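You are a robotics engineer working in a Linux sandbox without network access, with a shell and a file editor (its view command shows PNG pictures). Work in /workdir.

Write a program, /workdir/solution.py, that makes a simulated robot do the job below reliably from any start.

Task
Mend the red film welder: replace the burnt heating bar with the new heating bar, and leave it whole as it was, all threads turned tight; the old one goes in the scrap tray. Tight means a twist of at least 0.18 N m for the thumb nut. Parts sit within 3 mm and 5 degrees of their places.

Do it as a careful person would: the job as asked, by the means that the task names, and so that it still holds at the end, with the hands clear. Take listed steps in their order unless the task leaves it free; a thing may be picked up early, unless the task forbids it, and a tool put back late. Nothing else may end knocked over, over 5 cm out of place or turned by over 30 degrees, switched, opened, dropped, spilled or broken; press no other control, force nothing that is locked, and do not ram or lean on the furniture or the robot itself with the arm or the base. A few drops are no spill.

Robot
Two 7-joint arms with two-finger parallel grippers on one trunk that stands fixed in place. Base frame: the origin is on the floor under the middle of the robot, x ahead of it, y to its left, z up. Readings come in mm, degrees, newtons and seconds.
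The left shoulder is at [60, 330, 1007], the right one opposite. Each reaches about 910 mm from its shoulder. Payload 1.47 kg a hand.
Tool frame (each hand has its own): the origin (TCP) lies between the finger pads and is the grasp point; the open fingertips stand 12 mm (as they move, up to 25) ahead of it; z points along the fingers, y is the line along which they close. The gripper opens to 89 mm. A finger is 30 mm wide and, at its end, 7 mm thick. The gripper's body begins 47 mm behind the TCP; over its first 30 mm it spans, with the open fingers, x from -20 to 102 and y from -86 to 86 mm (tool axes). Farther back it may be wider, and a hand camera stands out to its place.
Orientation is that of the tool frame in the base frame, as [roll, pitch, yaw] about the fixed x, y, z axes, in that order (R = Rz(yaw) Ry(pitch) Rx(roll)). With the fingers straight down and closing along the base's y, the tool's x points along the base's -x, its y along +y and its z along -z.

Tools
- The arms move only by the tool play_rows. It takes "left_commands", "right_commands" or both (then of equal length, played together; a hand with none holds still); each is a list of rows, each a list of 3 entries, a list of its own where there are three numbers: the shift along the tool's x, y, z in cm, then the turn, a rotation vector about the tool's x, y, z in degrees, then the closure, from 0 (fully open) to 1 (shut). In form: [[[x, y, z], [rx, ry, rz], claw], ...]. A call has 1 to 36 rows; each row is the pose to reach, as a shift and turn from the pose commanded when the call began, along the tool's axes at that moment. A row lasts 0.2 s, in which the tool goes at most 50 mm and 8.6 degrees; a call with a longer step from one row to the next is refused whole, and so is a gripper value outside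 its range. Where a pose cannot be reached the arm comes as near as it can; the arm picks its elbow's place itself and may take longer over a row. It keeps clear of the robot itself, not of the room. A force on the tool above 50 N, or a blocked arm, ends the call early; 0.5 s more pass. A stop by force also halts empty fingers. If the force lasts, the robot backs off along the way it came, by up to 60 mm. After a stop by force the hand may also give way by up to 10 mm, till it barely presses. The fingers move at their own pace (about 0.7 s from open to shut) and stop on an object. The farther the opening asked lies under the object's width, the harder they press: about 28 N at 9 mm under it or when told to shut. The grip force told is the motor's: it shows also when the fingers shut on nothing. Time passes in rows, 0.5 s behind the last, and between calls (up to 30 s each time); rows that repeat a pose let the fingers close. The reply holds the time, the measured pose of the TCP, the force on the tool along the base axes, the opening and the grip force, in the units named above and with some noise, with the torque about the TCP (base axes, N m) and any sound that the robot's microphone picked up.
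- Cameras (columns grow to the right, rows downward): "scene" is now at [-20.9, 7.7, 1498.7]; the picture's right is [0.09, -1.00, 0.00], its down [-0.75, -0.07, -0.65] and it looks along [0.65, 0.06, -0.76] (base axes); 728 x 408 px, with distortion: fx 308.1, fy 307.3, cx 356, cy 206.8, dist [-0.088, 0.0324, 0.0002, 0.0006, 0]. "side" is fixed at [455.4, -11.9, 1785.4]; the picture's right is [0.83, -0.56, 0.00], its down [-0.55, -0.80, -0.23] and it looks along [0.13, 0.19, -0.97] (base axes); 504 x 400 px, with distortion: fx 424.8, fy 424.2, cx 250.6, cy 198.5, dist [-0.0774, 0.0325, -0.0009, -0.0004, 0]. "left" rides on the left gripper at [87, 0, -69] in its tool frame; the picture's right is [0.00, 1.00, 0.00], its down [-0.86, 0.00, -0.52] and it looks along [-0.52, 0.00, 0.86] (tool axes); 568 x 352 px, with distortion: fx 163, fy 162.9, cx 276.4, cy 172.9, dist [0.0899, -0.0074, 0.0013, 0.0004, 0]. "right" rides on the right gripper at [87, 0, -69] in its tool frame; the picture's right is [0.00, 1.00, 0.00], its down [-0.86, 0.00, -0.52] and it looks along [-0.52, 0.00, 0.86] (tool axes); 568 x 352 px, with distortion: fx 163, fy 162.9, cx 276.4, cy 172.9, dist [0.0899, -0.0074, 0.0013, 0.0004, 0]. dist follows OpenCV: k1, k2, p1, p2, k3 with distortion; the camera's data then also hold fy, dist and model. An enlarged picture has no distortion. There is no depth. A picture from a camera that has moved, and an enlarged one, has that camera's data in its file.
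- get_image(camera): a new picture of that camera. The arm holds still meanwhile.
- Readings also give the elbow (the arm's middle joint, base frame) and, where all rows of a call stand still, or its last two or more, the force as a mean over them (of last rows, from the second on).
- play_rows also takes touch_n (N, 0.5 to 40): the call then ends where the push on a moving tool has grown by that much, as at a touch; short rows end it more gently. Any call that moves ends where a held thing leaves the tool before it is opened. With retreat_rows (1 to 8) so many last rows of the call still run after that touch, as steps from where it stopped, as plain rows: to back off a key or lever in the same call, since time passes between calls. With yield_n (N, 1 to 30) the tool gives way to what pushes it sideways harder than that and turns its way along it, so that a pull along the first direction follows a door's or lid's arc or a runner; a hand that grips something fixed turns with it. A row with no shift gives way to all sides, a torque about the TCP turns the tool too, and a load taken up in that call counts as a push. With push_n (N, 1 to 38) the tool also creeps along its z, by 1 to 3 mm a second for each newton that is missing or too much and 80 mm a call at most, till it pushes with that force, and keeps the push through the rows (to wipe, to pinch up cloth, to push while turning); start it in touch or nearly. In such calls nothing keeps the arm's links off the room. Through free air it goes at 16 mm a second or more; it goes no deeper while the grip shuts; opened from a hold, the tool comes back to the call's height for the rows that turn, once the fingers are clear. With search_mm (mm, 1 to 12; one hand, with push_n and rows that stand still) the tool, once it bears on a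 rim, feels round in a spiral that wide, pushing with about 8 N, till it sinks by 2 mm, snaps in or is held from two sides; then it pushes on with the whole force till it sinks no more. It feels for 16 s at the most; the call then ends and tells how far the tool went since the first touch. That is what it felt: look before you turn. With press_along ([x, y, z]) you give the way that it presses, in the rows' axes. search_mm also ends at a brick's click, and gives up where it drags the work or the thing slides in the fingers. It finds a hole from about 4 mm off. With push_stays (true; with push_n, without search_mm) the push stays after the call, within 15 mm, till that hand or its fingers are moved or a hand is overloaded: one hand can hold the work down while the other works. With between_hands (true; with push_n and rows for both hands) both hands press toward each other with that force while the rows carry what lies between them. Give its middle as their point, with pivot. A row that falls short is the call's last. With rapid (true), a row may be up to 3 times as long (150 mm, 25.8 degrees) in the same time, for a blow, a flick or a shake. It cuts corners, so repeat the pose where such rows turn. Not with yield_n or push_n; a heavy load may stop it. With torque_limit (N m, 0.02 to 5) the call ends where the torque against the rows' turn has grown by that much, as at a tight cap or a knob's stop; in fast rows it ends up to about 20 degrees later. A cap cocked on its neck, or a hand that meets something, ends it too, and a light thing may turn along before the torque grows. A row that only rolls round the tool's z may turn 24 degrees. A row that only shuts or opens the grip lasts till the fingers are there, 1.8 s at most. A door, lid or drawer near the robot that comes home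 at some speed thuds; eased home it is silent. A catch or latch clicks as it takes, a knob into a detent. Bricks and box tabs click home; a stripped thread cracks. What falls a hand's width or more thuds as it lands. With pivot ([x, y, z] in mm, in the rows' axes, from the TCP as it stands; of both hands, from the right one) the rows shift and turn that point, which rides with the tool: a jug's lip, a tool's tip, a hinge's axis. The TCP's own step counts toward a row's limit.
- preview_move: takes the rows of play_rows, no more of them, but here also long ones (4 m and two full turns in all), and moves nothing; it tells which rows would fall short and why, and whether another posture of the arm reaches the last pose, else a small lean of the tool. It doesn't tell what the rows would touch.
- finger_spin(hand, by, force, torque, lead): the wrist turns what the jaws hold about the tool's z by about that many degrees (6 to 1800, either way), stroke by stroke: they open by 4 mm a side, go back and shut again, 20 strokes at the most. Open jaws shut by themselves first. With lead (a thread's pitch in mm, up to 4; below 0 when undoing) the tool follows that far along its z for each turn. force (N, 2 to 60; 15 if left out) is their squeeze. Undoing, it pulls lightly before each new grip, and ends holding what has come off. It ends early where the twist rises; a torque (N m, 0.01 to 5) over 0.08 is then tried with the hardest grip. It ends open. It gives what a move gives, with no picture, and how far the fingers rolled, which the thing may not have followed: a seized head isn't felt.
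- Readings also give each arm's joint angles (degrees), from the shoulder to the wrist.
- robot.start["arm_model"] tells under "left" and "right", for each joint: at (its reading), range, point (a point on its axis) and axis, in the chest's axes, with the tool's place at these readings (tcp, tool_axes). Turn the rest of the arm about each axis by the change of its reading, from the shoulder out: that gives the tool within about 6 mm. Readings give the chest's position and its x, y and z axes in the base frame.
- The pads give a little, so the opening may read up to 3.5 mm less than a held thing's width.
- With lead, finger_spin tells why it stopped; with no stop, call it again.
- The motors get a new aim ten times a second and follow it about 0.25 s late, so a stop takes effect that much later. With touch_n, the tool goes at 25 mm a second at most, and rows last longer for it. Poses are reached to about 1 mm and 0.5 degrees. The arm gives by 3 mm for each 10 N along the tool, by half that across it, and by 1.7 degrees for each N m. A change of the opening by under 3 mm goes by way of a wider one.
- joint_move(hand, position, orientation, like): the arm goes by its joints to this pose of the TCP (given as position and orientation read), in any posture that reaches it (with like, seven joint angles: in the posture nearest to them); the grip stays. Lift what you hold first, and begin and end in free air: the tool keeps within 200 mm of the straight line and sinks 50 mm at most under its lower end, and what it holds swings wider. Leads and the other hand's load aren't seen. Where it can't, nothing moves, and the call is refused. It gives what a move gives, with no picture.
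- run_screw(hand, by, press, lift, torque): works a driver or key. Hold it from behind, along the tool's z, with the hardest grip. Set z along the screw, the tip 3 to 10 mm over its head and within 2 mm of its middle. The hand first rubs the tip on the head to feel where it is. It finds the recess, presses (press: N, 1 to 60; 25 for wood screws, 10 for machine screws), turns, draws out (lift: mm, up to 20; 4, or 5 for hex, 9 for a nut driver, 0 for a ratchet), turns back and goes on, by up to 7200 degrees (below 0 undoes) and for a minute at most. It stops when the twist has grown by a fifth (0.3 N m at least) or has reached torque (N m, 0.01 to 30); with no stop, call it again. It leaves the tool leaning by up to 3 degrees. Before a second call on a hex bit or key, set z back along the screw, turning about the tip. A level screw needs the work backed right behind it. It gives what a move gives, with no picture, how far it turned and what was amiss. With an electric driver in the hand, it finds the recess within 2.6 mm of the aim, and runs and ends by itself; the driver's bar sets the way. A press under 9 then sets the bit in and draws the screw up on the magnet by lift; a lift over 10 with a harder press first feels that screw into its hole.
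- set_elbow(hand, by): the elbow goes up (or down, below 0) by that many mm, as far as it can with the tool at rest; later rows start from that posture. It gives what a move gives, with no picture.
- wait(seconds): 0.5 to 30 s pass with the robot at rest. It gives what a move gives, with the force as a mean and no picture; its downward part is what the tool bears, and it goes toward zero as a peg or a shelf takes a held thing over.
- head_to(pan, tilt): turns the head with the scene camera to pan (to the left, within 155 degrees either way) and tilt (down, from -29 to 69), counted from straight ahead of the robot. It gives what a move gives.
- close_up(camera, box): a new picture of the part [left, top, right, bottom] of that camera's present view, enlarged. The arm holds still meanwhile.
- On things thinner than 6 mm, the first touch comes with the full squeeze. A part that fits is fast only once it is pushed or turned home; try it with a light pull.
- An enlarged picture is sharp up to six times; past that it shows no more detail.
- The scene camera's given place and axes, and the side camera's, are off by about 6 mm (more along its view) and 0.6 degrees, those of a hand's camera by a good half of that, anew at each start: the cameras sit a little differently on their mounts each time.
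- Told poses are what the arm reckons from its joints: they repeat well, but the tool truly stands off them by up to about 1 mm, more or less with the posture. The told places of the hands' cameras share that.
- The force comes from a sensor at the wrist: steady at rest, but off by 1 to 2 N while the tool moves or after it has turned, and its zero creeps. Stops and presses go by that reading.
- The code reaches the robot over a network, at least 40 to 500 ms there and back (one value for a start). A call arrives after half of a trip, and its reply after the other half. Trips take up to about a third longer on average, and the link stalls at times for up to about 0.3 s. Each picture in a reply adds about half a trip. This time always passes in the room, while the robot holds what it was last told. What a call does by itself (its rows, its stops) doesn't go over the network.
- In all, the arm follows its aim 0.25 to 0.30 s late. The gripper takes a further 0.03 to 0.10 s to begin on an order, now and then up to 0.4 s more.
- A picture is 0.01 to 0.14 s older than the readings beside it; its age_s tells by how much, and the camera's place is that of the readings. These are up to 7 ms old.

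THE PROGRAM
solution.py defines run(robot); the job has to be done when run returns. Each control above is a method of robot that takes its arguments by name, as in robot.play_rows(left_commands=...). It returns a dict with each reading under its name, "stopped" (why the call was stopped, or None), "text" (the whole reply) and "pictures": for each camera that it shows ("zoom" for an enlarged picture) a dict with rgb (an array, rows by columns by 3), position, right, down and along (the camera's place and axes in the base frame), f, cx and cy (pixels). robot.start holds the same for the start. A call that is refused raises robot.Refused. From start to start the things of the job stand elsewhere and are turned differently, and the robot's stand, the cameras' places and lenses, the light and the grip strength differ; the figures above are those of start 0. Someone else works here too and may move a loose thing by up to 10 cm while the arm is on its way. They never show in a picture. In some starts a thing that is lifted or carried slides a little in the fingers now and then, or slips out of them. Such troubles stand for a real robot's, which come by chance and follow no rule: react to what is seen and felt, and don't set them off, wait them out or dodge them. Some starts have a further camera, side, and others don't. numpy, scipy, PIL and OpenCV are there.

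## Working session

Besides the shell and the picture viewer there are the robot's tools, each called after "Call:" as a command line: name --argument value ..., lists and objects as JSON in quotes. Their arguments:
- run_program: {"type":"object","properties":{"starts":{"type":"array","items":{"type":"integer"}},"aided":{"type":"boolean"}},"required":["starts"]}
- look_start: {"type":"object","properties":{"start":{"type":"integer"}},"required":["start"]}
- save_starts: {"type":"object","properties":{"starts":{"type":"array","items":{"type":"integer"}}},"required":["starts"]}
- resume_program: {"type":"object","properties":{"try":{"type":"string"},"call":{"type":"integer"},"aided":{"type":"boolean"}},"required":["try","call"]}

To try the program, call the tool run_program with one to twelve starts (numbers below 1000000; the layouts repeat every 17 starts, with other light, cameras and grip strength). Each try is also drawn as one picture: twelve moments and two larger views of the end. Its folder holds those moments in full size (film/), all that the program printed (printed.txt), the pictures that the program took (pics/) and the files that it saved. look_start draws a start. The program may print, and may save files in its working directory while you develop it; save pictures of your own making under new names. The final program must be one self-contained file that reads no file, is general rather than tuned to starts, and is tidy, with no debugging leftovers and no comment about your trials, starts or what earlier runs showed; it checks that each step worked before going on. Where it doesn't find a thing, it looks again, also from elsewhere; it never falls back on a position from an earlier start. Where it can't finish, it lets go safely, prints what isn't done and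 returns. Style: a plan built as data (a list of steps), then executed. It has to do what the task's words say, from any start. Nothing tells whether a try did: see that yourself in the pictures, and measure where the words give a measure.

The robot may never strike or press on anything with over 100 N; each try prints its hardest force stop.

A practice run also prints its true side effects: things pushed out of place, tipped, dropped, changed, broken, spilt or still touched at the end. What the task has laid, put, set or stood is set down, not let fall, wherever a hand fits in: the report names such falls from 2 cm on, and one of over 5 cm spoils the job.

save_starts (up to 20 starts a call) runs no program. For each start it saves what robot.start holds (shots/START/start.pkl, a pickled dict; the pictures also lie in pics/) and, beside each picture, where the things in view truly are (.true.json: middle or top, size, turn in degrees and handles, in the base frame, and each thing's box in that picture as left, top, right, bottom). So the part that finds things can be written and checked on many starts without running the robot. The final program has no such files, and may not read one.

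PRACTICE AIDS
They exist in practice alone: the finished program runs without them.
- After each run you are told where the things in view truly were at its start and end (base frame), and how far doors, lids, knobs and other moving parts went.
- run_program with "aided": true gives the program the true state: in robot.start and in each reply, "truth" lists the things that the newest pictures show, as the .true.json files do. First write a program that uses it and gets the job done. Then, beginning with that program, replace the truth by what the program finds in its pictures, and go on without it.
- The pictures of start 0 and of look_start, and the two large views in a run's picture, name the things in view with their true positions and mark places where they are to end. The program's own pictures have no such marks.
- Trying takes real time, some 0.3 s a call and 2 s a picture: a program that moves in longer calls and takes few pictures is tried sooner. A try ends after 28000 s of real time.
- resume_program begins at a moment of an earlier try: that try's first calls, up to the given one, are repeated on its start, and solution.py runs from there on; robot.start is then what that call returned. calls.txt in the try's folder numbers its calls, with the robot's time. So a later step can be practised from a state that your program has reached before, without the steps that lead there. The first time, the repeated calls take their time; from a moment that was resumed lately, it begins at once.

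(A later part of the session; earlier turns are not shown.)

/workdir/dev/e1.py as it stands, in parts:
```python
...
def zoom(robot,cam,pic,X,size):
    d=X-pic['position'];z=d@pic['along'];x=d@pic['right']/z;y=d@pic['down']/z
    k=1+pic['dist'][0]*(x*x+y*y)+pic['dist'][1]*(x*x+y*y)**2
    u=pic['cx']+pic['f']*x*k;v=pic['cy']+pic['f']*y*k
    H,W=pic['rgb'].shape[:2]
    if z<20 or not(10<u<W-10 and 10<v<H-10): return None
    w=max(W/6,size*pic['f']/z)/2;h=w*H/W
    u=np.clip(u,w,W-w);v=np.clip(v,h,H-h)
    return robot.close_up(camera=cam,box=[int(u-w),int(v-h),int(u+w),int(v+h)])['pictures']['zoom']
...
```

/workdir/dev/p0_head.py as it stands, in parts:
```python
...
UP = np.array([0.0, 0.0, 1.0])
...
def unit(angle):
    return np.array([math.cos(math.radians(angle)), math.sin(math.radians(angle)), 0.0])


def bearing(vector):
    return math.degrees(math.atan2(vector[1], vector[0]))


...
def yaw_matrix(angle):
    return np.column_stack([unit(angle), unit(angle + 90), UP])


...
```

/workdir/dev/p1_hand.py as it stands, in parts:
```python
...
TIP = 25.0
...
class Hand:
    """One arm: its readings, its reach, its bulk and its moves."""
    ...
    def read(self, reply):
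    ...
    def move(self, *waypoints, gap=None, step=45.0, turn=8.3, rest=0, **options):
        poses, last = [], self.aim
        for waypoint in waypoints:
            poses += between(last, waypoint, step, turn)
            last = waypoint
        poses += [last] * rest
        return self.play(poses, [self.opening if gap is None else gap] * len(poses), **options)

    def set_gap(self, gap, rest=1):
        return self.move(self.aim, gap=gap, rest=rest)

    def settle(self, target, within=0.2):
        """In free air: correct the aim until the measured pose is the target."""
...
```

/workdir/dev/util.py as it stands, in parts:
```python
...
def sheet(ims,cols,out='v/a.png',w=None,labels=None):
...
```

View /workdir/v/a.png

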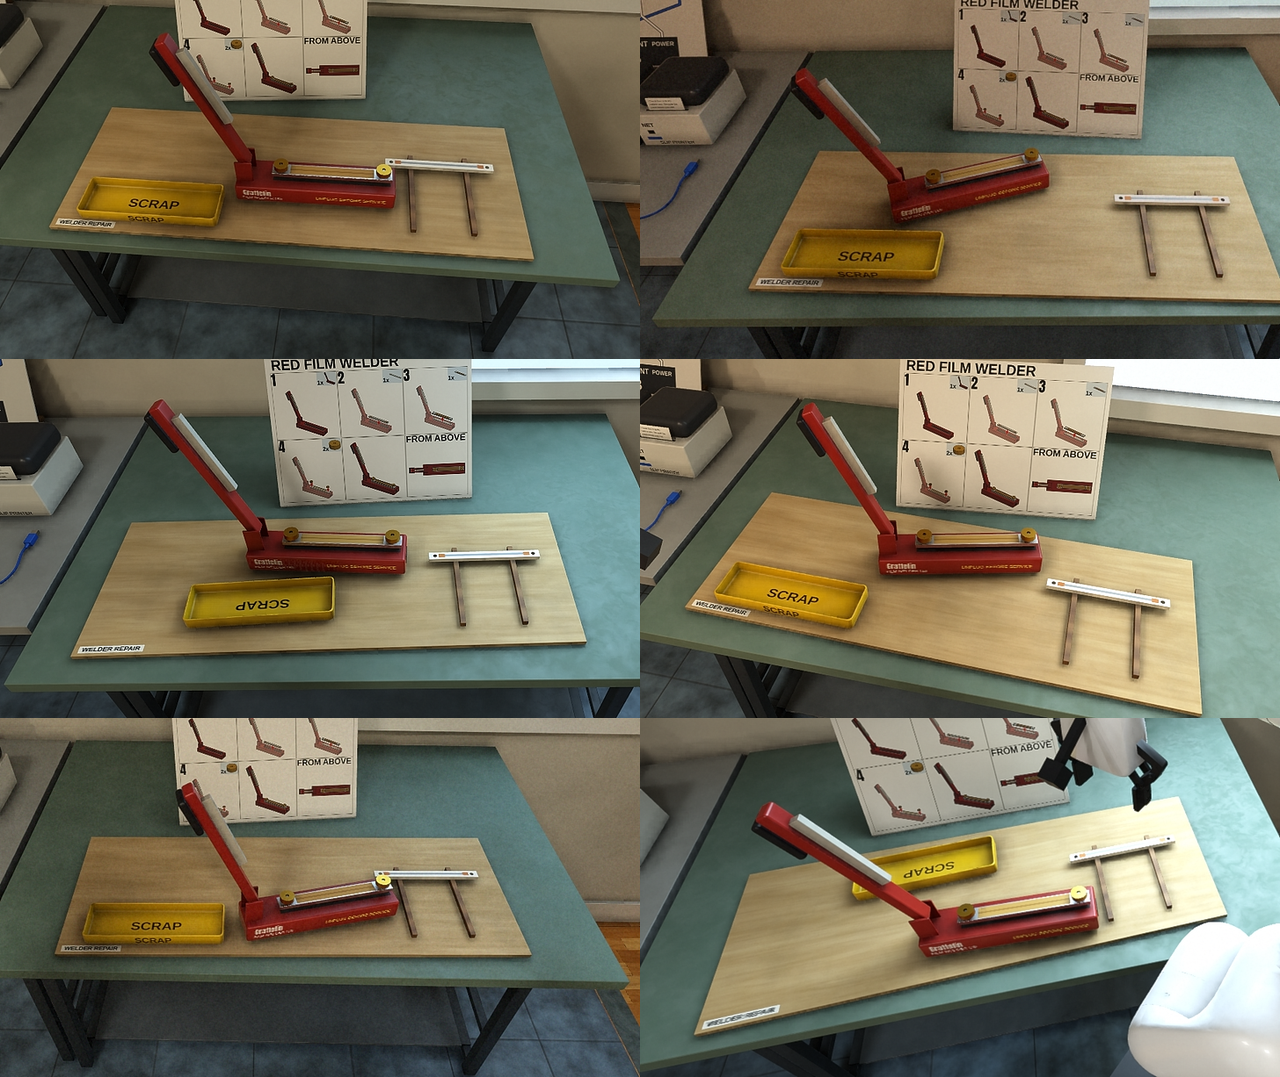

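View /workdir/v/b.png

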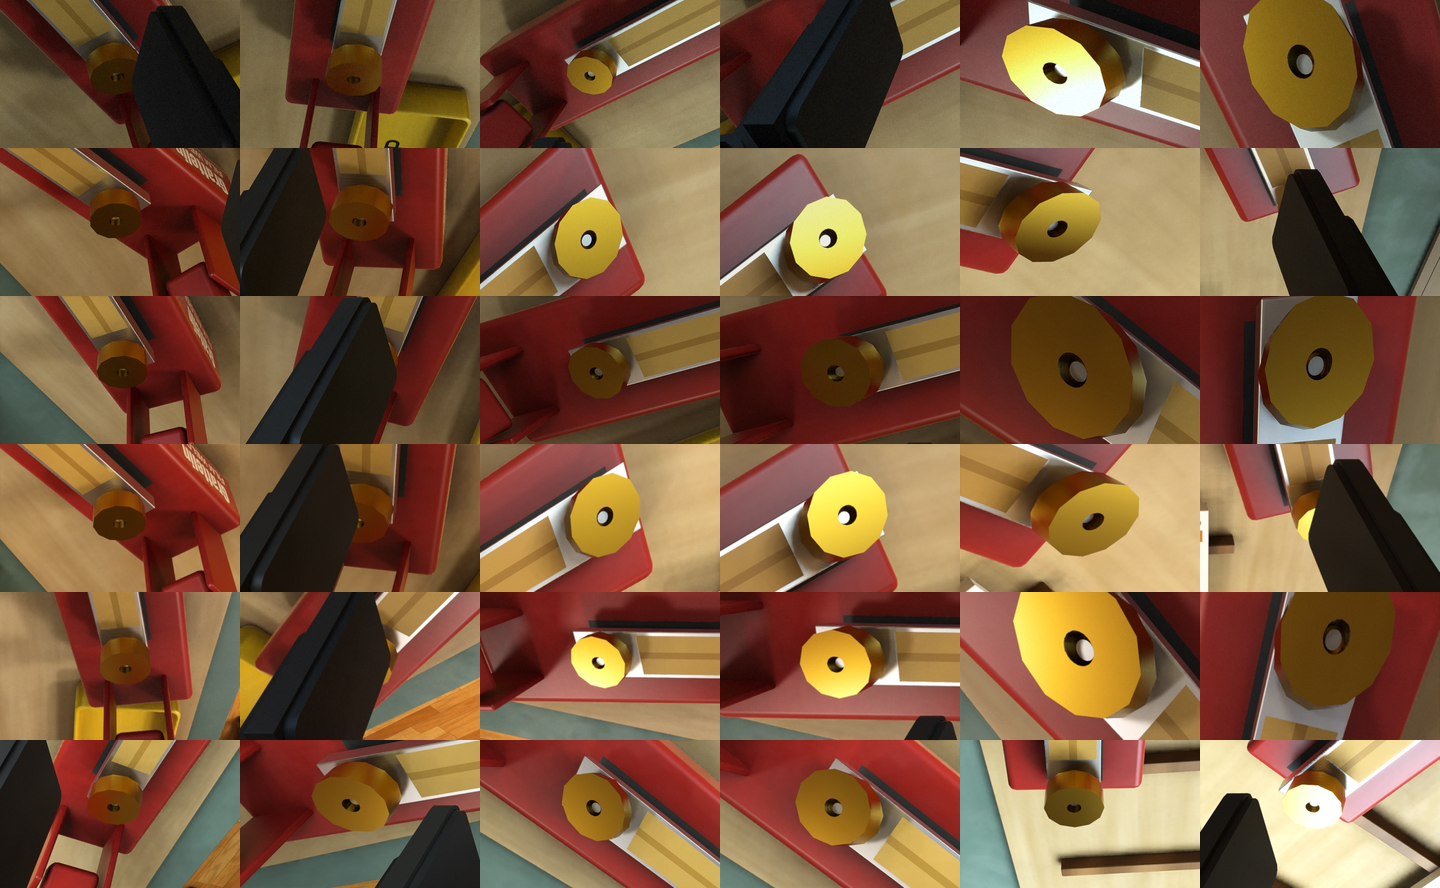

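```bash
cd /workdir; cat > dev/p2_vision.py <<'E'


# ---------------------------------------------------------------- pictures

def tip_depth(gap):
    """How far the fingertips stand ahead of the TCP: they swing on links of 54 mm."""
    return TIP - 54 + math.sqrt(54 ** 2 - (gap / 2 - 9) ** 2)


def hand_hulls(gap):
    """Corner points (tool frame) of the convex pieces of the hand that its own camera sees."""
    tip, y = tip_depth(gap), gap / 2
    pieces = [[(x, s * 55, z) for x in (-22, 22) for s in (-1, 1) for z in (-45, -70)]]
    for s in (-1, 1):
        pieces.append([(x, s * (y + out), tip + z) for x in (-16, 16) for out, z in ((0, 0.5), (8, 0.5), (9, -20), (0, -42))])
        pieces.append([(x, s * (y + out), tip + z) for x in (-14, 14) for out, z in ((4, -16), (16, -16), (28, -36), (4, -45))])
        pieces.append([(x, s * out, z) for x in (-14, 14)
                       for out, z in ((y + 6, tip - 40), (y + 28, tip - 34), (y + 46, -56), (30, -70), (12, -50))])
    return [np.array(piece, float) for piece in pieces]


class View:
    """A picture with its camera's geometry. That of a hand's camera is corrected by its calibration."""

    def __init__(self, picture, hand=None):
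        self.picture, self.rgb = picture, picture['rgb']
        self.focal = np.array([picture['f'], picture.get('fy', picture['f'])])
        self.middle = np.array([picture['cx'], picture['cy']])
        self.distortion = np.array(picture.get('dist', np.zeros(5)), float)
        self.told_position = np.array(picture['position'], float)
        self.told_axes = np.column_stack([picture['right'], picture['down'], picture['along']])
        self.position, self.axes = self.corrected(hand.camera_fix if hand else np.zeros(6))
        self.free = np.ones(self.rgb.shape[:2], np.uint8)
        if hand:
            for piece in hand_hulls(hand.gap):
                local = (hand.to_base(piece) - self.position) @ self.axes
                pixels = self.pixels(local[:, :2] / np.maximum(local[:, 2:], 5))
                cv2.fillConvexPoly(self.free, cv2.convexHull(np.clip(pixels, -2e4, 2e4).astype(np.int32)), 0)
        self._tones = None

    def corrected(self, fix):
        return (self.told_position + self.told_axes @ fix[:3],
                self.told_axes @ Rotation.from_rotvec(fix[3:], degrees=True).as_matrix())

    @property
    def tones(self):
        """The picture on a scale on which an edge counts about alike in light and in shade."""
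        if self._tones is None:
            self._tones = np.log(cv2.GaussianBlur(self.rgb.astype(np.float32), (0, 0), 0.8) + 40)
        return self._tones

    def pixels(self, slopes):
        x, y = slopes[..., 0], slopes[..., 1]
        k1, k2, p1, p2, k3 = self.distortion
        r2 = np.minimum(x * x + y * y, 6.0)
        radial = 1 + r2 * (k1 + r2 * (k2 + r2 * k3))
        bent = np.stack([x * radial + 2 * p1 * x * y + p2 * (r2 + 2 * x * x),
                         y * radial + p1 * (r2 + 2 * y * y) + 2 * p2 * x * y], axis=-1)
        return bent * self.focal + self.middle

    def project(self, points, fix=None):
        position, axes = (self.position, self.axes) if fix is None else self.corrected(fix)
        local = (points - position) @ axes
        return np.where(local[..., 2:] > 5, self.pixels(local[..., :2] / np.maximum(local[..., 2:], 5)), -1e4)

    def sample(self, image, pixels):
        pixels = np.asarray(pixels, np.float32)
        grid = pixels if pixels.ndim == 3 else pixels[None]
        values = cv2.remap(image, grid[..., 0], grid[..., 1], cv2.INTER_LINEAR)
        return values if pixels.ndim == 3 else values[0]

    def shows(self, pixels):
        return self.sample(self.free * np.uint8(255), pixels) == 255

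    def scale_at(self, point):
        """Pixels for each mm, square to the line of sight."""
        return self.focal[0] / max(20.0, (point - self.position) @ self.axes[:, 2])


class Map:
    """A view redrawn as seen from straight above a level plane (or square to any plane)."""

    def __init__(self, view, centre, half_size, grain, axes=np.eye(3)):
        self.grain, self.axes = grain, axes
        count = np.ceil(np.broadcast_to(half_size, 2) / grain).astype(int)
        self.origin = centre - axes[:, :2] @ (count * grain)
        cells = np.stack(np.meshgrid(np.arange(2 * count[0] + 1), np.arange(2 * count[1] + 1)), axis=-1)
        self.points = self.place(cells)
        pixels = view.project(self.points)
        blur = 0.4 * grain * view.scale_at(centre)
        self.tones = view.sample(cv2.GaussianBlur(view.tones, (0, 0), blur) if blur > 0.6 else view.tones, pixels)
        self.rgb = np.exp(self.tones) - 40
        self.valid = ndimage.binary_erosion(view.shows(pixels), iterations=2, border_value=1)

    def place(self, cells):
        return self.origin + (np.asarray(cells) * self.grain) @ self.axes[:, :2].T

    def cell(self, points):
        return (points - self.origin) @ self.axes[:, :2] / self.grain

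    def edge_maps(self, spread, full):
        """For each of BINS directions: how surely an edge square to it runs near each cell (0 to 1)."""
        dx, dy = (cv2.Sobel(self.tones, cv2.CV_32F, *order, scale=1 / 8) for order in ((1, 0), (0, 1)))
        xx, yy, xy = (dx * dx).sum(-1), (dy * dy).sum(-1), (dx * dy).sum(-1)
        direction = 0.5 * np.arctan2(2 * xy, xx - yy)
        power = np.hypot(xx - yy, 2 * xy)
        strength = power / (power + full ** 2) * self.valid
        maps = [strength * np.cos(direction - math.pi * k / BINS) ** 8 for k in range(BINS)]
        return [cv2.GaussianBlur(m.astype(np.float32), (0, 0), spread) for m in maps]


BINS = 12


@dataclass
class Outline:
    """Points on a thing's edges in its own frame, with the edges' directions and weights."""
    points: np.ndarray
    tangents: np.ndarray
    weights: np.ndarray

    def __add__(self, other):
        return Outline(np.vstack([self.points, other.points]), np.vstack([self.tangents, other.tangents]),
                       np.append(self.weights, other.weights))


def ring(radius, count, x=0.0, z=0.0, weight=1.0):
    angles = np.arange(count) * 360 / count
    return Outline(np.array([radius * unit(a) + [x, 0, z] for a in angles]),
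                   np.array([unit(a + 90) for a in angles]), np.full(count, weight))


def polygon(corners, spacing, weight=1.0):
    points, tangents = [], []
    for a, b in zip(corners, np.roll(corners, -1, axis=0)):
        length = np.linalg.norm(b - a)
        count = max(2, round(length / spacing))
        points += [a + (b - a) * (k + 1) / (count + 1) for k in range(count)]
        tangents += [(b - a) / length] * count
    return Outline(np.array(points), np.array(tangents), np.full(len(points), weight))


def rectangle(length, width, spacing, x=0.0, z=0.0, weight=1.0):
    corners = np.array([(1, 1, 0), (-1, 1, 0), (-1, -1, 0), (1, -1, 0)]) * [length / 2, width / 2, 0]
    return polygon(corners + [x, 0, z], spacing, weight)


def match_outline(chart, outline, angles, spread=1.0, full=0.03, count=4, apart=10.0):
    """The best places of a flat outline on a map, as (score, place, angle on the map)."""
    edges = chart.edge_maps(spread, full)
    pad = int(np.linalg.norm(outline.points[:, :2], axis=1).max() / chart.grain) + 2
    edges = [np.pad(edge, pad) for edge in edges]
    rows, columns = chart.valid.shape
    best, best_angle = np.zeros((rows, columns), np.float32), np.zeros((rows, columns), np.float32)
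    for angle in angles:
        turn = yaw_matrix(angle)
        offsets = np.round(outline.points @ turn.T / chart.grain).astype(int) + pad
        bins = [round((bearing(t) + 90) * BINS / 180) % BINS for t in outline.tangents @ turn.T]
        total = np.zeros((rows, columns), np.float32)
        for (x, y, _), k, weight in zip(offsets, bins, outline.weights / outline.weights.sum()):
            total += np.float32(weight) * edges[k][y:y + rows, x:x + columns]
        best_angle[total > best] = angle
        best = np.maximum(best, total)
    found = []
    for _ in range(count):
        row, column = np.unravel_index(best.argmax(), best.shape)
        found.append((float(best[row, column]), chart.place([column, row]), float(best_angle[row, column])))
        cv2.circle(best, (int(column), int(row)), int(apart / chart.grain), 0, -1)
    return found


@dataclass
class Fit:
    position: np.ndarray
    axes: np.ndarray
    support: float = 0.0
    seen: float = 0.0

    @property
    def yaw(self):
        return bearing(self.axes[:, 0])


def find_edges(view, outline, fit, reach):
    """For each visible point of the outline, the strongest edge within reach (mm) across it."""
    points = fit.position + outline.points @ fit.axes.T
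    pixels = view.project(points)
    along = view.project(points + 0.2 * outline.tangents @ fit.axes.T) - pixels
    along /= np.maximum(np.linalg.norm(along, axis=1, keepdims=True), 1e-9)
    across = along[:, ::-1] * [1, -1]
    scales = np.array([view.scale_at(point) for point in points])
    steps = np.linspace(-1, 1, 41)[None] * np.maximum(reach * scales, 1.8)[:, None]
    line = pixels[:, None] + steps[..., None] * across[:, None]
    rise = 0.0
    for aside in (-1.5, 0.0, 1.5):
        shifted = line + aside * along[:, None]
        rise = rise + (view.sample(view.tones, shifted + 0.7 * across[:, None])
                       - view.sample(view.tones, shifted - 0.7 * across[:, None])) / 3
    strength = np.linalg.norm(rise, axis=-1)
    liked = strength * np.exp(-0.8 * np.linspace(-1, 1, 41) ** 2)
    peaks = (strength[:, 1:-1] >= strength[:, :-2]) & (strength[:, 1:-1] >= strength[:, 2:])
    best = np.argmax(liked[:, 1:-1] * peaks, axis=1) + 1
    index = np.arange(len(points))
    inside = view.shows(line[:, 0]) | view.shows(line[:, -1])
    inside &= view.shows(pixels) & (pixels.min(axis=1) > 4) & ((view.rgb.shape[1::-1] - pixels).min(axis=1) > 5)
    power = strength[index, best] * peaks[index, best - 1]
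    return line[index, best], across, scales, inside * power ** 2 / (power ** 2 + 0.04 ** 2), inside


def fit_outline(views, outline, fit, freedom, reaches=(1.5, 0.8, 0.5)):
    """Move an outline onto the edges in the views.

    freedom: how far it may be expected to be off, along (mm) and about (degrees) its own axes.
    """
    start, freedom, change = fit, np.maximum(freedom, 1e-3), np.zeros(6)

    def moved(by):
        return Fit(start.position + start.axes @ by[:3],
                   start.axes @ Rotation.from_rotvec(by[3:], degrees=True).as_matrix())

    def misses(by):
        placed = moved(by)
        points = placed.position + outline.points @ placed.axes.T
        return np.concatenate([((view.project(points) - edge[0]) * edge[1]).sum(axis=1) / edge[2]
                               for view, edge in zip(views, edges)])

    for reach in reaches:
        edges = [find_edges(view, outline, moved(change), reach) for view in views]
        sure = np.concatenate([edge[3] for edge in edges])
        weights = np.tile(outline.weights, len(views))
        noise = np.concatenate([np.maximum(0.3 * reach, 0.35 / edge[2]) for edge in edges])
        miss = misses(change)
        slopes = np.column_stack([(misses(change + 0.01 * e) - miss) / 0.01 for e in np.eye(6)])
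        step = np.zeros(6)
        for _ in range(8):
            trust = sure * weights / noise ** 2 / (1 + ((miss + slopes @ step) / noise) ** 2) ** 2
            step = -np.linalg.solve(slopes.T @ (slopes * trust[:, None]) + np.diag(freedom ** -2.0),
                                    slopes.T @ (trust * miss) + change / freedom ** 2)
        change = change + step
    result = moved(change)
    inside = np.concatenate([edge[4] for edge in edges])
    agree = sure * (np.abs(misses(change)) < 1.5 * noise)
    result.support = float((agree * weights).sum() / max((inside * weights).sum(), 1e-6))
    result.seen = float(outline.weights @ np.any([edge[4] for edge in edges], axis=0) / outline.weights.sum())
    return result
E
cat > dev/p3_parts.py <<'E'


NUT_RADIUS, NUT_HEIGHT, BORE_RADIUS = 14.0, 14.0, 3.3
NUT_OUTLINE = (polygon(np.array([NUT_RADIUS * unit(30 * k) for k in range(12)]), 1.8)
               + ring(BORE_RADIUS, 24, weight=1.3))


def fit_nut(view, guess, within, axes=np.eye(3), freedom=(3, 3, 0, 0, 0, 8)):
    """The top face of a nut that lies in the guessed plane, within so many mm of the guess."""
    chart = Map(view, guess, within + NUT_RADIUS + 2, max(0.3, 0.8 / view.scale_at(guess)), axes)
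    fits = []
    for _, place, angle in match_outline(chart, NUT_OUTLINE, (0, 10, 20), count=3, apart=2):
        fits.append(fit_outline([view], NUT_OUTLINE, Fit(place, axes @ yaw_matrix(angle)), np.array(freedom)))
    return max(fits, key=lambda fit: fit.support * min(fit.seen, 0.7))
E
cat > dev/t_nut.py <<'E'
import sys;sys.path.insert(0,'.')
from dev.util import *
src=''.join(open(f'dev/{p}.py').read() for p in ('p0_head','p1_hand','p2_vision','p3_parts'));exec(src)
class FakeHand:
    def __init__(s,pose,gap=88.8,fix=None): s.pose=pose;s.gap=gap;s.camera_fix=np.zeros(6) if fix is None else fix
    to_base=Hand.to_base
def draw(v,outline,fit,col=(0,255,0)):
    im=v.rgb.copy()
    cs,_=cv2.findContours(1-v.free,cv2.RETR_LIST,cv2.CHAIN_APPROX_NONE);cv2.drawContours(im,cs,-1,(0,128,255),1)
    if fit is not None:
      for p in v.project(fit.position+outline.points@fit.axes.T):
        if abs(p).max()<5000: cv2.circle(im,(int(round(p[0])),int(round(p[1]))),2,col,-1)
    return im
if __name__=='__main__':
  import time
  ims=[];labs=[]
  for f in sorted(glob.glob('runs/008*/log.pkl')):
    log=pickle.load(open(f,'rb'));w=[t for t in log[0][2] if t['name']=='red film welder'][0]
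    nuts=[np.array(w['centre'])*[1,1,0]+unit(w['yaw'])*u+UP*814 for u in (-65,125)]
    obs=[];t0=time.time()
    for e in log:
        if e[0].startswith('nut'):
            i=int(e[0][3]);v=View(e[1],FakeHand(e[4]));r=fit_nut(v,nuts[i],12)
            ok=r.support>0.6 and r.seen>0.75
            if ok: obs.append((i,v,v.project(r.position),r))
            if not ok or len(ims)%5==0: ims.append(draw(v,NUT_OUTLINE,r));labs.append('%.2f %.2f'%(r.support,r.seen))
    def res(x):
        P=[np.append(x[6+2*i:8+2*i],814+x[10]) for i in (0,1)]
        return np.concatenate([(v.project(P[i],x[:6])-px)/v.scale_at(P[i])/0.15 for i,v,px,r in obs]+[x[:3]/3,x[3:6]/0.35,[x[10]/1]])
    s=optimize.least_squares(res,np.r_[np.zeros(6),nuts[0][:2],nuts[1][:2],0])
    cov=np.sqrt(np.diag(np.linalg.inv(s.jac.T@s.jac)))
    print(f,len(obs),'fix',s.x[:6],'nuts',s.x[6:],'d %.2f'%np.linalg.norm(s.x[6:8]-s.x[8:10]),'rms %.3f'%(0.15*np.sqrt(np.mean(s.fun[:-7]**2))),time.time()-t0)
    print('   sd',cov,[t['centre'] for t in log[0][2] if t['name']=='thumb nut'],np.array([r.support for *_,r in obs]))
  sheet(ims[:24],4,w=360,labels=labs)
E
python3 dev/t_nut.py
```

```text
runs/008_start0/log.pkl 9 fix [3.26 1.54 1.52 0.23 0.21 0.15] nuts [614.69 129.04 614.66 -61.18  -0.12] d 190.22 rms 0.059 1.200021743774414
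   sd [0.43 0.33 0.52 0.07 0.14 0.2  0.47 0.34 0.3  0.22 0.52] [[615.0, 128.0, 807.0], [616.0, -62.0, 807.0]] [0.85 0.85 0.7  0.95 0.64 0.9  0.94 0.67 0.9 ]Traceback (most recent call last):
  File "/workdir/dev/t_nut.py", line 31, in <module>
    cov=np.sqrt(np.diag(np.linalg.inv(s.jac.T@s.jac)))
                        ~~~~~~~~~~~~~^^^^^^^^^^^^^^^
    ainv = _umath_linalg.inv(a, signature=signature)
    raise LinAlgError("Singular matrix")
numpy.linalg.LinAlgError: Singular matrix
```

View /workdir/v/a.png

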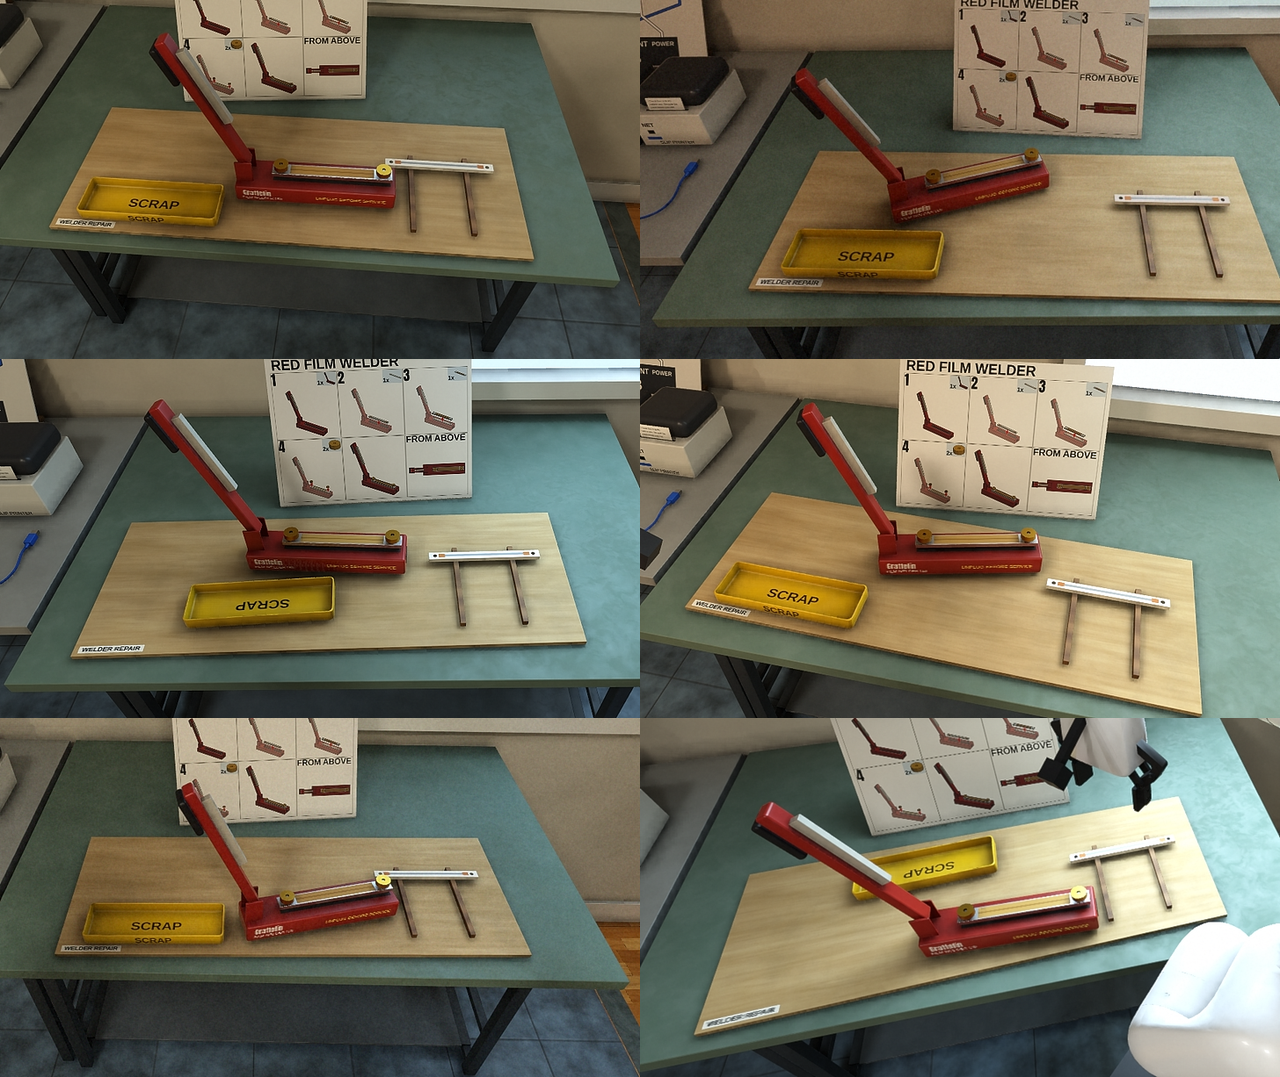

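```bash
cd /workdir; sed -i 's/np.linalg.inv(s.jac/np.linalg.pinv(s.jac/' dev/t_nut.py; python3 dev/t_nut.py
```

```text
runs/008_start0/log.pkl 9 fix [3.26 1.54 1.52 0.23 0.21 0.15] nuts [614.69 129.04 614.66 -61.18  -0.12] d 190.22 rms 0.059 1.2656688690185547
   sd [0.43 0.33 0.52 0.07 0.14 0.2  0.47 0.34 0.3  0.22 0.52] [[615.0, 128.0, 807.0], [616.0, -62.0, 807.0]] [0.85 0.85 0.7  0.95 0.64 0.9  0.94 0.67 0.9 ]
runs/008_start10/log.pkl 1 fix [-0.  0. -0. -0. -0. -0.] nuts [701.34 193.65 761.63  11.12  -0.  ] d 192.23 rms 0.000 1.1359608173370361
   sd [3.   3.   3.   0.35 0.35 0.35 3.52 3.89 0.   0.   1.  ] [[703.0, 191.0, 807.0], [761.0, 10.0, 807.0]] [0.66]
runs/008_start11/log.pkl 11 fix [ 0.76 -0.71  1.46 -0.14 -0.13  0.17] nuts [738.   217.37 728.35  27.78  -1.01] d 189.84 rms 0.099 1.3596947193145752
   sd [0.28 0.26 0.44 0.06 0.08 0.13 0.29 0.37 0.29 0.29 0.43] [[738.0, 217.0, 807.0], [729.0, 27.0, 807.0]] [0.91 0.94 0.98 0.91 0.9  0.9  0.91 0.89 0.97 0.92 0.93]
runs/008_start2/log.pkl 3 fix [-0.82 -1.15  0.24  0.07 -0.04 -0.01] nuts [725.16 235.15 772.52  49.53   0.09] d 191.56 rms 0.002 1.0900053977966309
   sd [1.15 1.4  2.93 0.32 0.33 0.35 1.17 2.29 2.11 1.79 0.98] [[726.0, 235.0, 807.0], [770.0, 50.0, 807.0]] [0.83 0.64 0.96]
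runs/008_start4/log.pkl 6 fix [-1.89  0.54  3.24 -0.16 -0.14 -0.12] nuts [ 685.48  -60.4   732.45 -243.92    0.23] d 189.43 rms 0.048 1.0007658004760742
   sd [0.34 0.41 0.97 0.11 0.1  0.28 0.49 0.65 0.32 0.51 0.65] [[685.0, -61.0, 807.0], [732.0, -245.0, 807.0]] [0.65 0.62 0.73 0.61 0.85 0.63]
runs/008_start9/log.pkl 8 fix [ 2.7   2.71 -0.67 -0.16  0.11  0.49] nuts [ 514.2  -316.02  376.24 -446.19   -0.73] d 189.68 rms 0.107 0.9204108715057373
   sd [0.53 0.3  0.53 0.07 0.15 0.18 0.35 0.41 0.25 0.28 0.48] [[514.0, -315.0, 807.0], [377.0, -446.0, 807.0]] [0.63 0.7  0.74 0.67 0.92 0.7  0.95 0.66]
```

View /workdir/v/a.png

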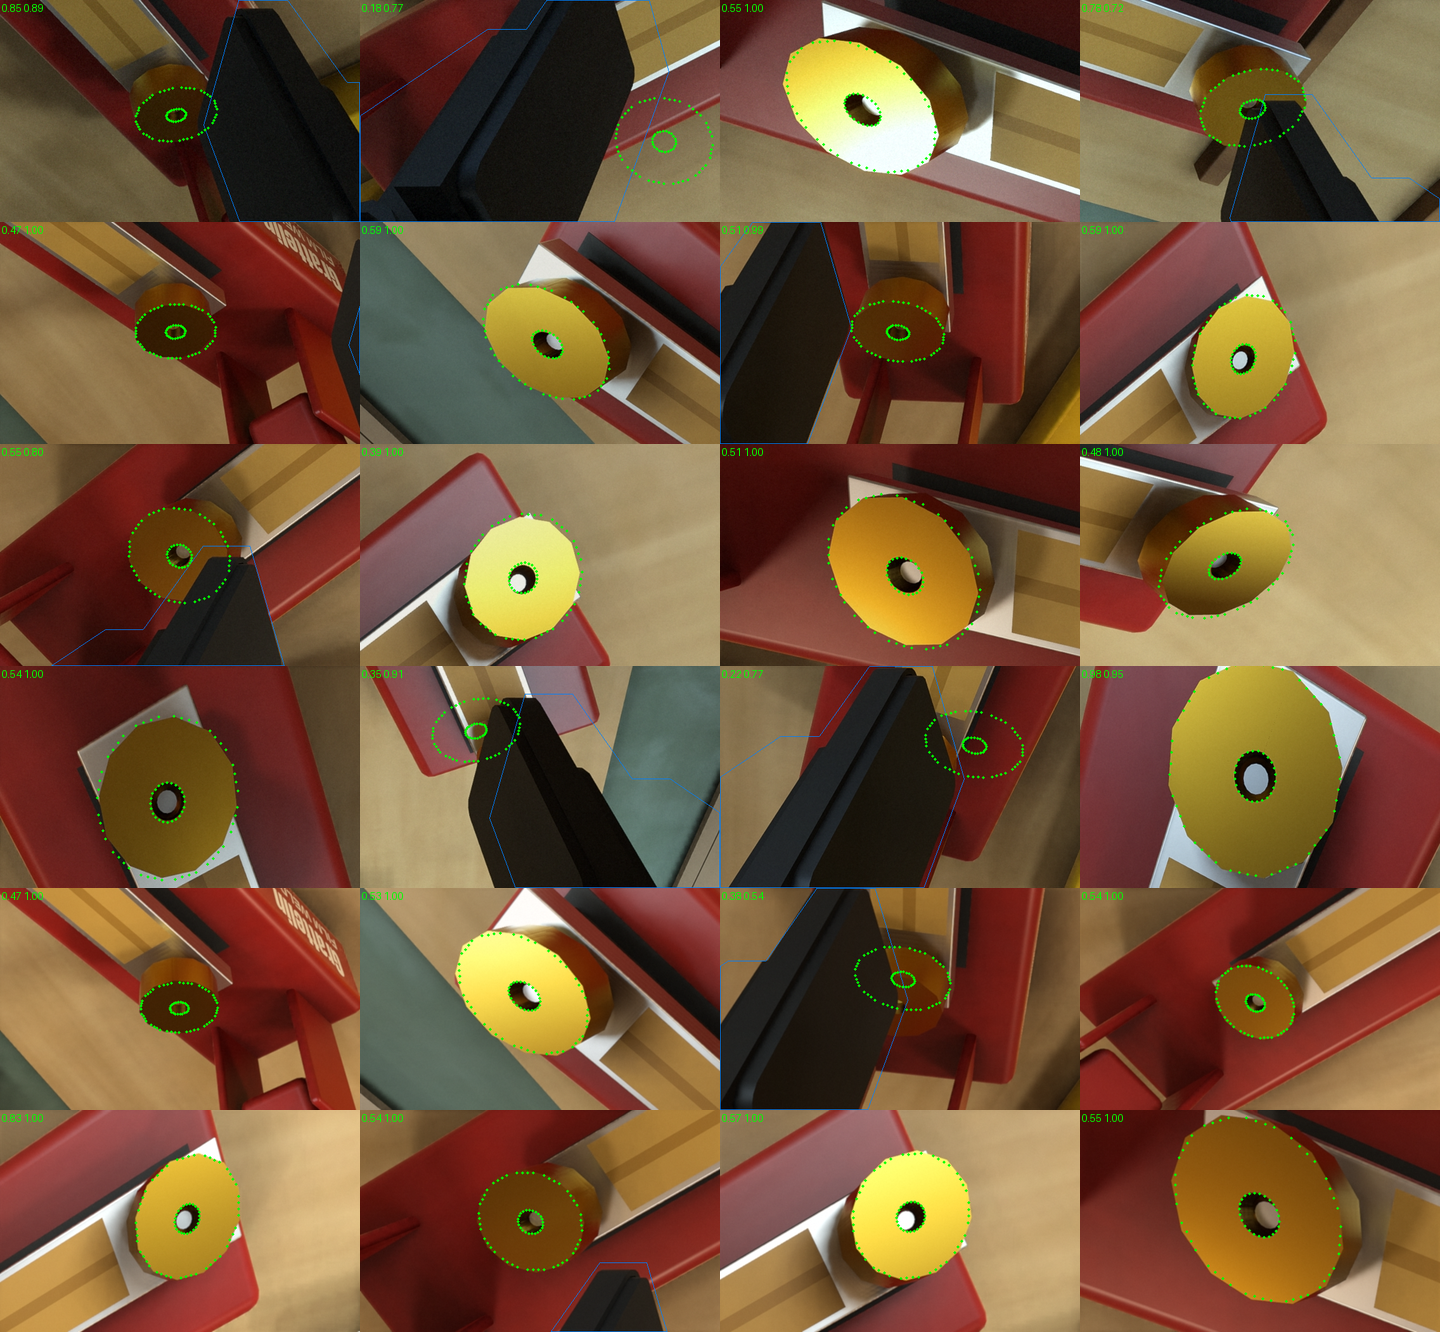

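```bash
cd /workdir; python3 - <<'E'
s=open('dev/p3_parts.py').read()
s=s[:s.index('def fit_nut')]+'''def fit_nut(view, guess, within, axes=np.eye(3), freedom=(4, 4, 4, 0, 0, 10)):
    """The top face of a nut that lies about in the guessed plane, within so many mm of the guess."""
    chart = Map(view, guess, within + NUT_RADIUS + 2, max(0.35, 0.8 / view.scale_at(guess)), axes)
    fits = [fit_outline([view], NUT_OUTLINE, Fit(place, axes @ yaw_matrix(angle)), np.array(freedom))
            for _, place, _ in match_outline(chart, NUT_OUTLINE, (0, 15), spread=1.3, count=3, apart=2)
            for angle in (0, 10, 20)]
    return max(fits, key=lambda fit: fit.support * min(fit.seen, 0.7))
'''
open('dev/p3_parts.py','w').write(s)
s=open('dev/t_nut.py').read()
s=s.replace("    print('   sd'","    print('  dz',np.array([(np.linalg.norm(r.position-v.position)-np.linalg.norm(np.append(s.x[6+2*i:8+2*i],814+s.x[10])-v.corrected(s.x[:6])[0])) for i,v,px,r in obs]), np.array([r.yaw%30 for *_,r in obs]).round())\n    print('   sd'")
open('dev/t_nut.py','w').write(s)
E
python3 dev/t_nut.py
```

```text
runs/008_start0/log.pkl 10 fix [3.14 1.38 1.47 0.22 0.25 0.17] nuts [614.69 129.25 614.64 -61.29  -0.31] d 190.53 rms 0.050 1.500049114227295
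  dz [-0.28 -1.01 -2.99 -0.63 -4.25 -1.33 -0.72 -2.92 -1.82 -0.72] [30.  0.  3.  0. 30.  0. 30.  0.  0.  1.]
   sd [0.42 0.32 0.51 0.06 0.13 0.2  0.46 0.33 0.3  0.21 0.5 ] [[615.0, 128.0, 807.0], [616.0, -62.0, 807.0]] [0.86 0.96 0.88 0.97 0.96 0.91 0.95 0.99 0.94 0.94]
runs/008_start10/log.pkl 10 fix [ 1.65 -0.5  -6.95  0.17  0.33  0.17] nuts [703.19 191.97 760.68  10.68  -0.4 ] d 190.19 rms 0.081 1.3742079734802246
  dz [ 0.08 -1.38 -1.61 -2.67 -1.54 -2.26 -1.33 -1.33 -0.53 -0.32] [17. 17. 18. 18. 18. 17. 18. 17. 18. 18.]
   sd [0.39 0.3  0.48 0.07 0.11 0.15 0.28 0.3  0.39 0.36 0.42] [[703.0, 191.0, 807.0], [761.0, 10.0, 807.0]] [0.93 0.99 0.91 0.96 0.98 0.95 0.97 0.98 0.99 0.99]
runs/008_start11/log.pkl 11 fix [ 0.78 -0.7   1.5  -0.13 -0.14  0.18] nuts [738.03 217.36 728.34  27.76  -1.05] d 189.84 rms 0.093 1.4247334003448486
  dz [ 0.63 -0.5  -0.05 -0.6  -0.43 -0.25 -0.71 -0.4   0.02 -0.46 -1.62] [27. 27. 27. 27. 27. 27. 27. 27. 27. 27. 28.]
   sd [0.28 0.26 0.44 0.06 0.08 0.13 0.29 0.37 0.29 0.29 0.43] [[738.0, 217.0, 807.0], [729.0, 27.0, 807.0]] [0.91 0.98 0.95 0.92 0.92 0.92 0.96 0.94 0.98 0.94 0.98]
runs/008_start2/log.pkl 9 fix [-0.27  1.93  1.18  0.66  0.09  0.26] nuts [726.24 233.39 771.11  48.19   0.95] d 190.56 rms 0.090 1.300966501235962
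  dz [-0.4  -2.1  -3.2  -1.14 -1.68 -2.09 -1.14 -1.06 -0.07] [14. 14. 14. 13. 14. 14. 14. 14. 14.]
   sd [0.36 0.27 0.45 0.06 0.11 0.14 0.29 0.33 0.38 0.35 0.44] [[726.0, 235.0, 807.0], [770.0, 50.0, 807.0]] [0.9  0.96 0.93 0.94 0.95 0.96 0.97 0.98 0.96]
runs/008_start4/log.pkl 11 fix [-2.06  0.19  3.38 -0.19 -0.08 -0.23] nuts [ 685.25  -60.19  732.57 -243.92   -0.19] d 189.72 rms 0.085 1.5290324687957764
  dz [-0.9   0.67  0.05 -2.52 -0.76 -1.04 -0.65 -0.6   1.14 -0.36 -0.89] [13. 14. 14. 14. 15. 14. 14. 14. 14. 14. 14.]
   sd [0.25 0.27 0.42 0.06 0.08 0.13 0.3  0.33 0.22 0.21 0.42] [[685.0, -61.0, 807.0], [732.0, -245.0, 807.0]] [0.85 0.97 0.95 0.75 0.94 0.96 0.97 0.97 0.91 0.93 0.86]
runs/008_start9/log.pkl 11 fix [ 2.46  2.73 -1.15 -0.17  0.18  0.45] nuts [ 514.33 -315.79  376.22 -446.29   -0.69] d 190.01 rms 0.113 1.3424158096313477
  dz [ 0.29 -0.01 -1.49  0.25 -1.89  0.85 -1.81  1.27  1.17 -0.18 -2.19] [14. 14. 14. 14. 13. 14. 14. 14. 14. 14. 13.]
   sd [0.42 0.29 0.43 0.07 0.12 0.15 0.33 0.33 0.22 0.24 0.42] [[514.0, -315.0, 807.0], [377.0, -446.0, 807.0]] [0.94 0.98 0.97 0.96 0.97 0.92 0.95 0.92 0.96 0.94 0.72]
```

```bash
cd /workdir; cat > dev/e1.py <<'E'

np.set_printoptions(precision=2,suppress=True,linewidth=220)
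def th(h,n): return [(t['centre'],t['yaw']) for t in h.reply['truth'] if t['name']==n]
def run(robot):
    R=Hand(robot,'right')
    P=lambda h,dx=0,z=827:np.array([615.5+dx,-62.3,z,h,0,0])
    R.move(np.array([480,-161,1000,15,0,0.]),P(15,0,900),P(15),gap=40,rapid=True,turn=20)
    R.settle(P(15));R.set_gap(10,rest=3);T0=R.torque.copy();F0=R.force.copy()
    out=[]
    for a in (1,2,3,4,6,8,11,14,18,24,32,45):
        R.move(P(15-a),rest=2);out.append((a,round(R.pose[3]-R.aim[3],1),round(R.torque[2]-T0[2],2),R.gap,th(R,'thumb nut')[1][1],R.reply['text'].split('head pan')[1][22:]))
    print(out);R.set_gap(40,rest=2);R.move(P(30),rest=1);R.set_gap(10,rest=3);out=[]
    for a in (1,2,4,6,9,12,16,22,30,45):
        R.move(P(30+a),rest=2);out.append((a,round(R.torque[2]-T0[2],2),th(R,'thumb nut')[1][1]))
    print(out)
    for dx in (1,2,3,4,6):
        R.move(P(75,dx),rest=2);print(dx,R.pose[0],(R.force-F0).round(1),th(R,'red film welder'))
E
cat dev/p0_head.py dev/p1_hand.py dev/e1.py > solution.py
```

```text
(no output)
```

Call:
run_program --starts '[0]' --aided true

```text
start 0: the program ran to its end; ended at 58 s after 36 calls; force stops 0; side effects: cover nut is still touched; picture: runs/009_start0/film.png
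truly, at the start (base frame, mm): red film welder middle [615.0, 63.0, 785.0], turned -90.0 degrees; new heating bar middle [691.0, -177.0, 754.0], turned -90.0 degrees; bar cover middle [615.0, 33.0, 796.0], turned -90.0 degrees; thumb nut middle [615.0, 128.0, 807.0], turned -90.0 degrees; thumb nut middle [616.0, -62.0, 807.0], turned -90.0 degrees; burnt heating bar middle [615.0, 33.0, 788.0], turned -90.0 degrees; scrap tray top [556.0, 368.0, 744.0], turned -90.0 degrees; film welder arm middle [615.0, 250.0, 962.0], turned to 112.0 degrees (shut 0.0, open 112.0); scrap tray middle [556.0, 368.0, 752.0], turned -90.0 degrees; welder repair board middle [661.0, 108.0, 740.0], turned -90.0 degrees
truly, at the end (base frame, mm): red film welder middle [617.0, 62.0, 785.0], turned -89.0 degrees; new heating bar middle [691.0, -177.0, 754.0], turned -90.0 degrees; bar cover middle [618.0, 32.0, 796.0], turned -89.0 degrees; thumb nut middle [616.0, 127.0, 807.0], turned -89.0 degrees; thumb nut middle [619.0, -63.0, 807.0], turned -91.0 degrees; burnt heating bar middle [618.0, 32.0, 788.0], turned -89.0 degrees; scrap tray top [556.0, 368.0, 744.0], turned -90.0 degrees; film welder arm middle [614.0, 250.0, 962.0], turned to 112.0 degrees (shut 0.0, open 112.0); welder repair board middle [661.0, 108.0, 740.0], turned -90.0 degrees; scrap tray middle [556.0, 368.0, 752.0], turned -90.0 degrees; film welder leaflet middle [990.0, 191.0, 863.0], turned -84.0 degrees
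truly, parts that move: film welder arm turns from 0 (shut) to 112 (open) degrees: 112 at the start, 112 to 112 on the way, 112 at the end
[(1, np.float64(0.1), np.float64(0.06), 26.7, -91.0, ''), (2, np.float64(0.2), np.float64(0.06), 26.7, -92.0, ''), (3, np.float64(0.3), np.float64(0.06), 26.7, -93.0, ''), (4, np.float64(0.3), np.float64(0.04), 26.7, -93.0, ''), (6, np.float64(0.3), np.float64(0.08), 26.7, -96.0, ''), (8, np.float64(0.4), np.float64(0.13), 26.7, -97.0, ''), (11, np.float64(0.4), np.float64(0.16), 26.7, -100.0, ''), (14, np.float64(0.4), np.float64(0.1), 26.7, -103.0, ''), (18, np.float64(0.3), np.float64(0.19), 27.1, -107.0, ''), (24, np.float64(0.6), np.float64(0.22), 27.1, -112.0, ''), (32, np.float64(0.5), np.float64(0.23), 27.7, -117.0, ''), (45, np.float64(0.4), np.float64(0.11), 28.1, -117.0, '')]
[(1, np.float64(-0.14), -117.0), (2, np.float64(-0.24), -116.0), (4, np.float64(-0.23), -116.0), (6, np.float64(-0.21), -116.0), (9, np.float64(0.02), -115.0), (12, np.float64(-0.18), -115.0), (16, np.float64(0.05), -115.0), (22, np.float64(-0.3), -114.0), (30, np.float64(-0.14), -106.0), (45, np.float64(-0.01), -91.0)]
1 615.8 [-2.2 -0.5 -2. ] [([615.0, 63.0, 785.0], -90.0)]
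2 615.9 [-4.8 -1.3 -1.2] [([615.0, 63.0, 785.0], -90.0)]
3 616.9 [-5.4 -1.9 -0.6] [([616.0, 63.0, 785.0], -90.0)]
4 617.6 [-6.1 -1.8 -0.3] [([616.0, 62.0, 785.0], -90.0)]
6 619.6 [-5.8 -2.1 -0.6] [([617.0, 62.0, 785.0], -89.0)]
```

```bash
cd /workdir; cat > dev/e1.py <<'E'

def th(h,n): return [t['yaw'] for t in h.reply['truth'] if t['name']==n][1]
def run(robot):
    R=Hand(robot,'right')
    P=lambda h,dx=0,z=827:np.array([615.5+dx,-62.3,z,h,0,0])
    R.move(np.array([480,-161,1000,15,0,0.]),P(15,0,900),P(15),gap=40,rapid=True,turn=20)
    def regrip():
        R.set_gap(36,rest=1);h=th(R,'thumb nut')+105;h=h+30*round((15-h)/30)
        R.move(P(h),rest=1,turn=20);R.set_gap(0,rest=3);return h
    def mean():
        T=[]
        for k in range(3): R.read(robot.wait(seconds=0.5));T.append(R.torque[2])
        return np.mean(T)
    R.settle(P(15));T0=mean()
    for lim in (0.1,0.15,0.2,0.25,0.3,0.35,0.4,0.5):
        h=regrip();g=R.grip
        s=R.move(P(h-30),turn=3,torque_limit=lim)
        print(lim,'grip',g,'turned %.1f'%(h-R.pose[3]),'stop' if s else 'none','nut',th(R,'thumb nut'),'T %.2f'%(R.torque[2]-T0),R.gap,R.reply['text'].split('head pan')[1][22:].strip())
        if not s: break
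    regrip()
    r=robot.finger_spin(hand='right',by=60,force=60,torque=0.45,lead=1);R.read(r)
    print('spin',th(R,'thumb nut'),r['text'].split('head pan')[1][22:].replace('\n',';'))
E
cat dev/p0_head.py dev/p1_hand.py dev/e1.py > solution.py
```

```text
(no output)
```

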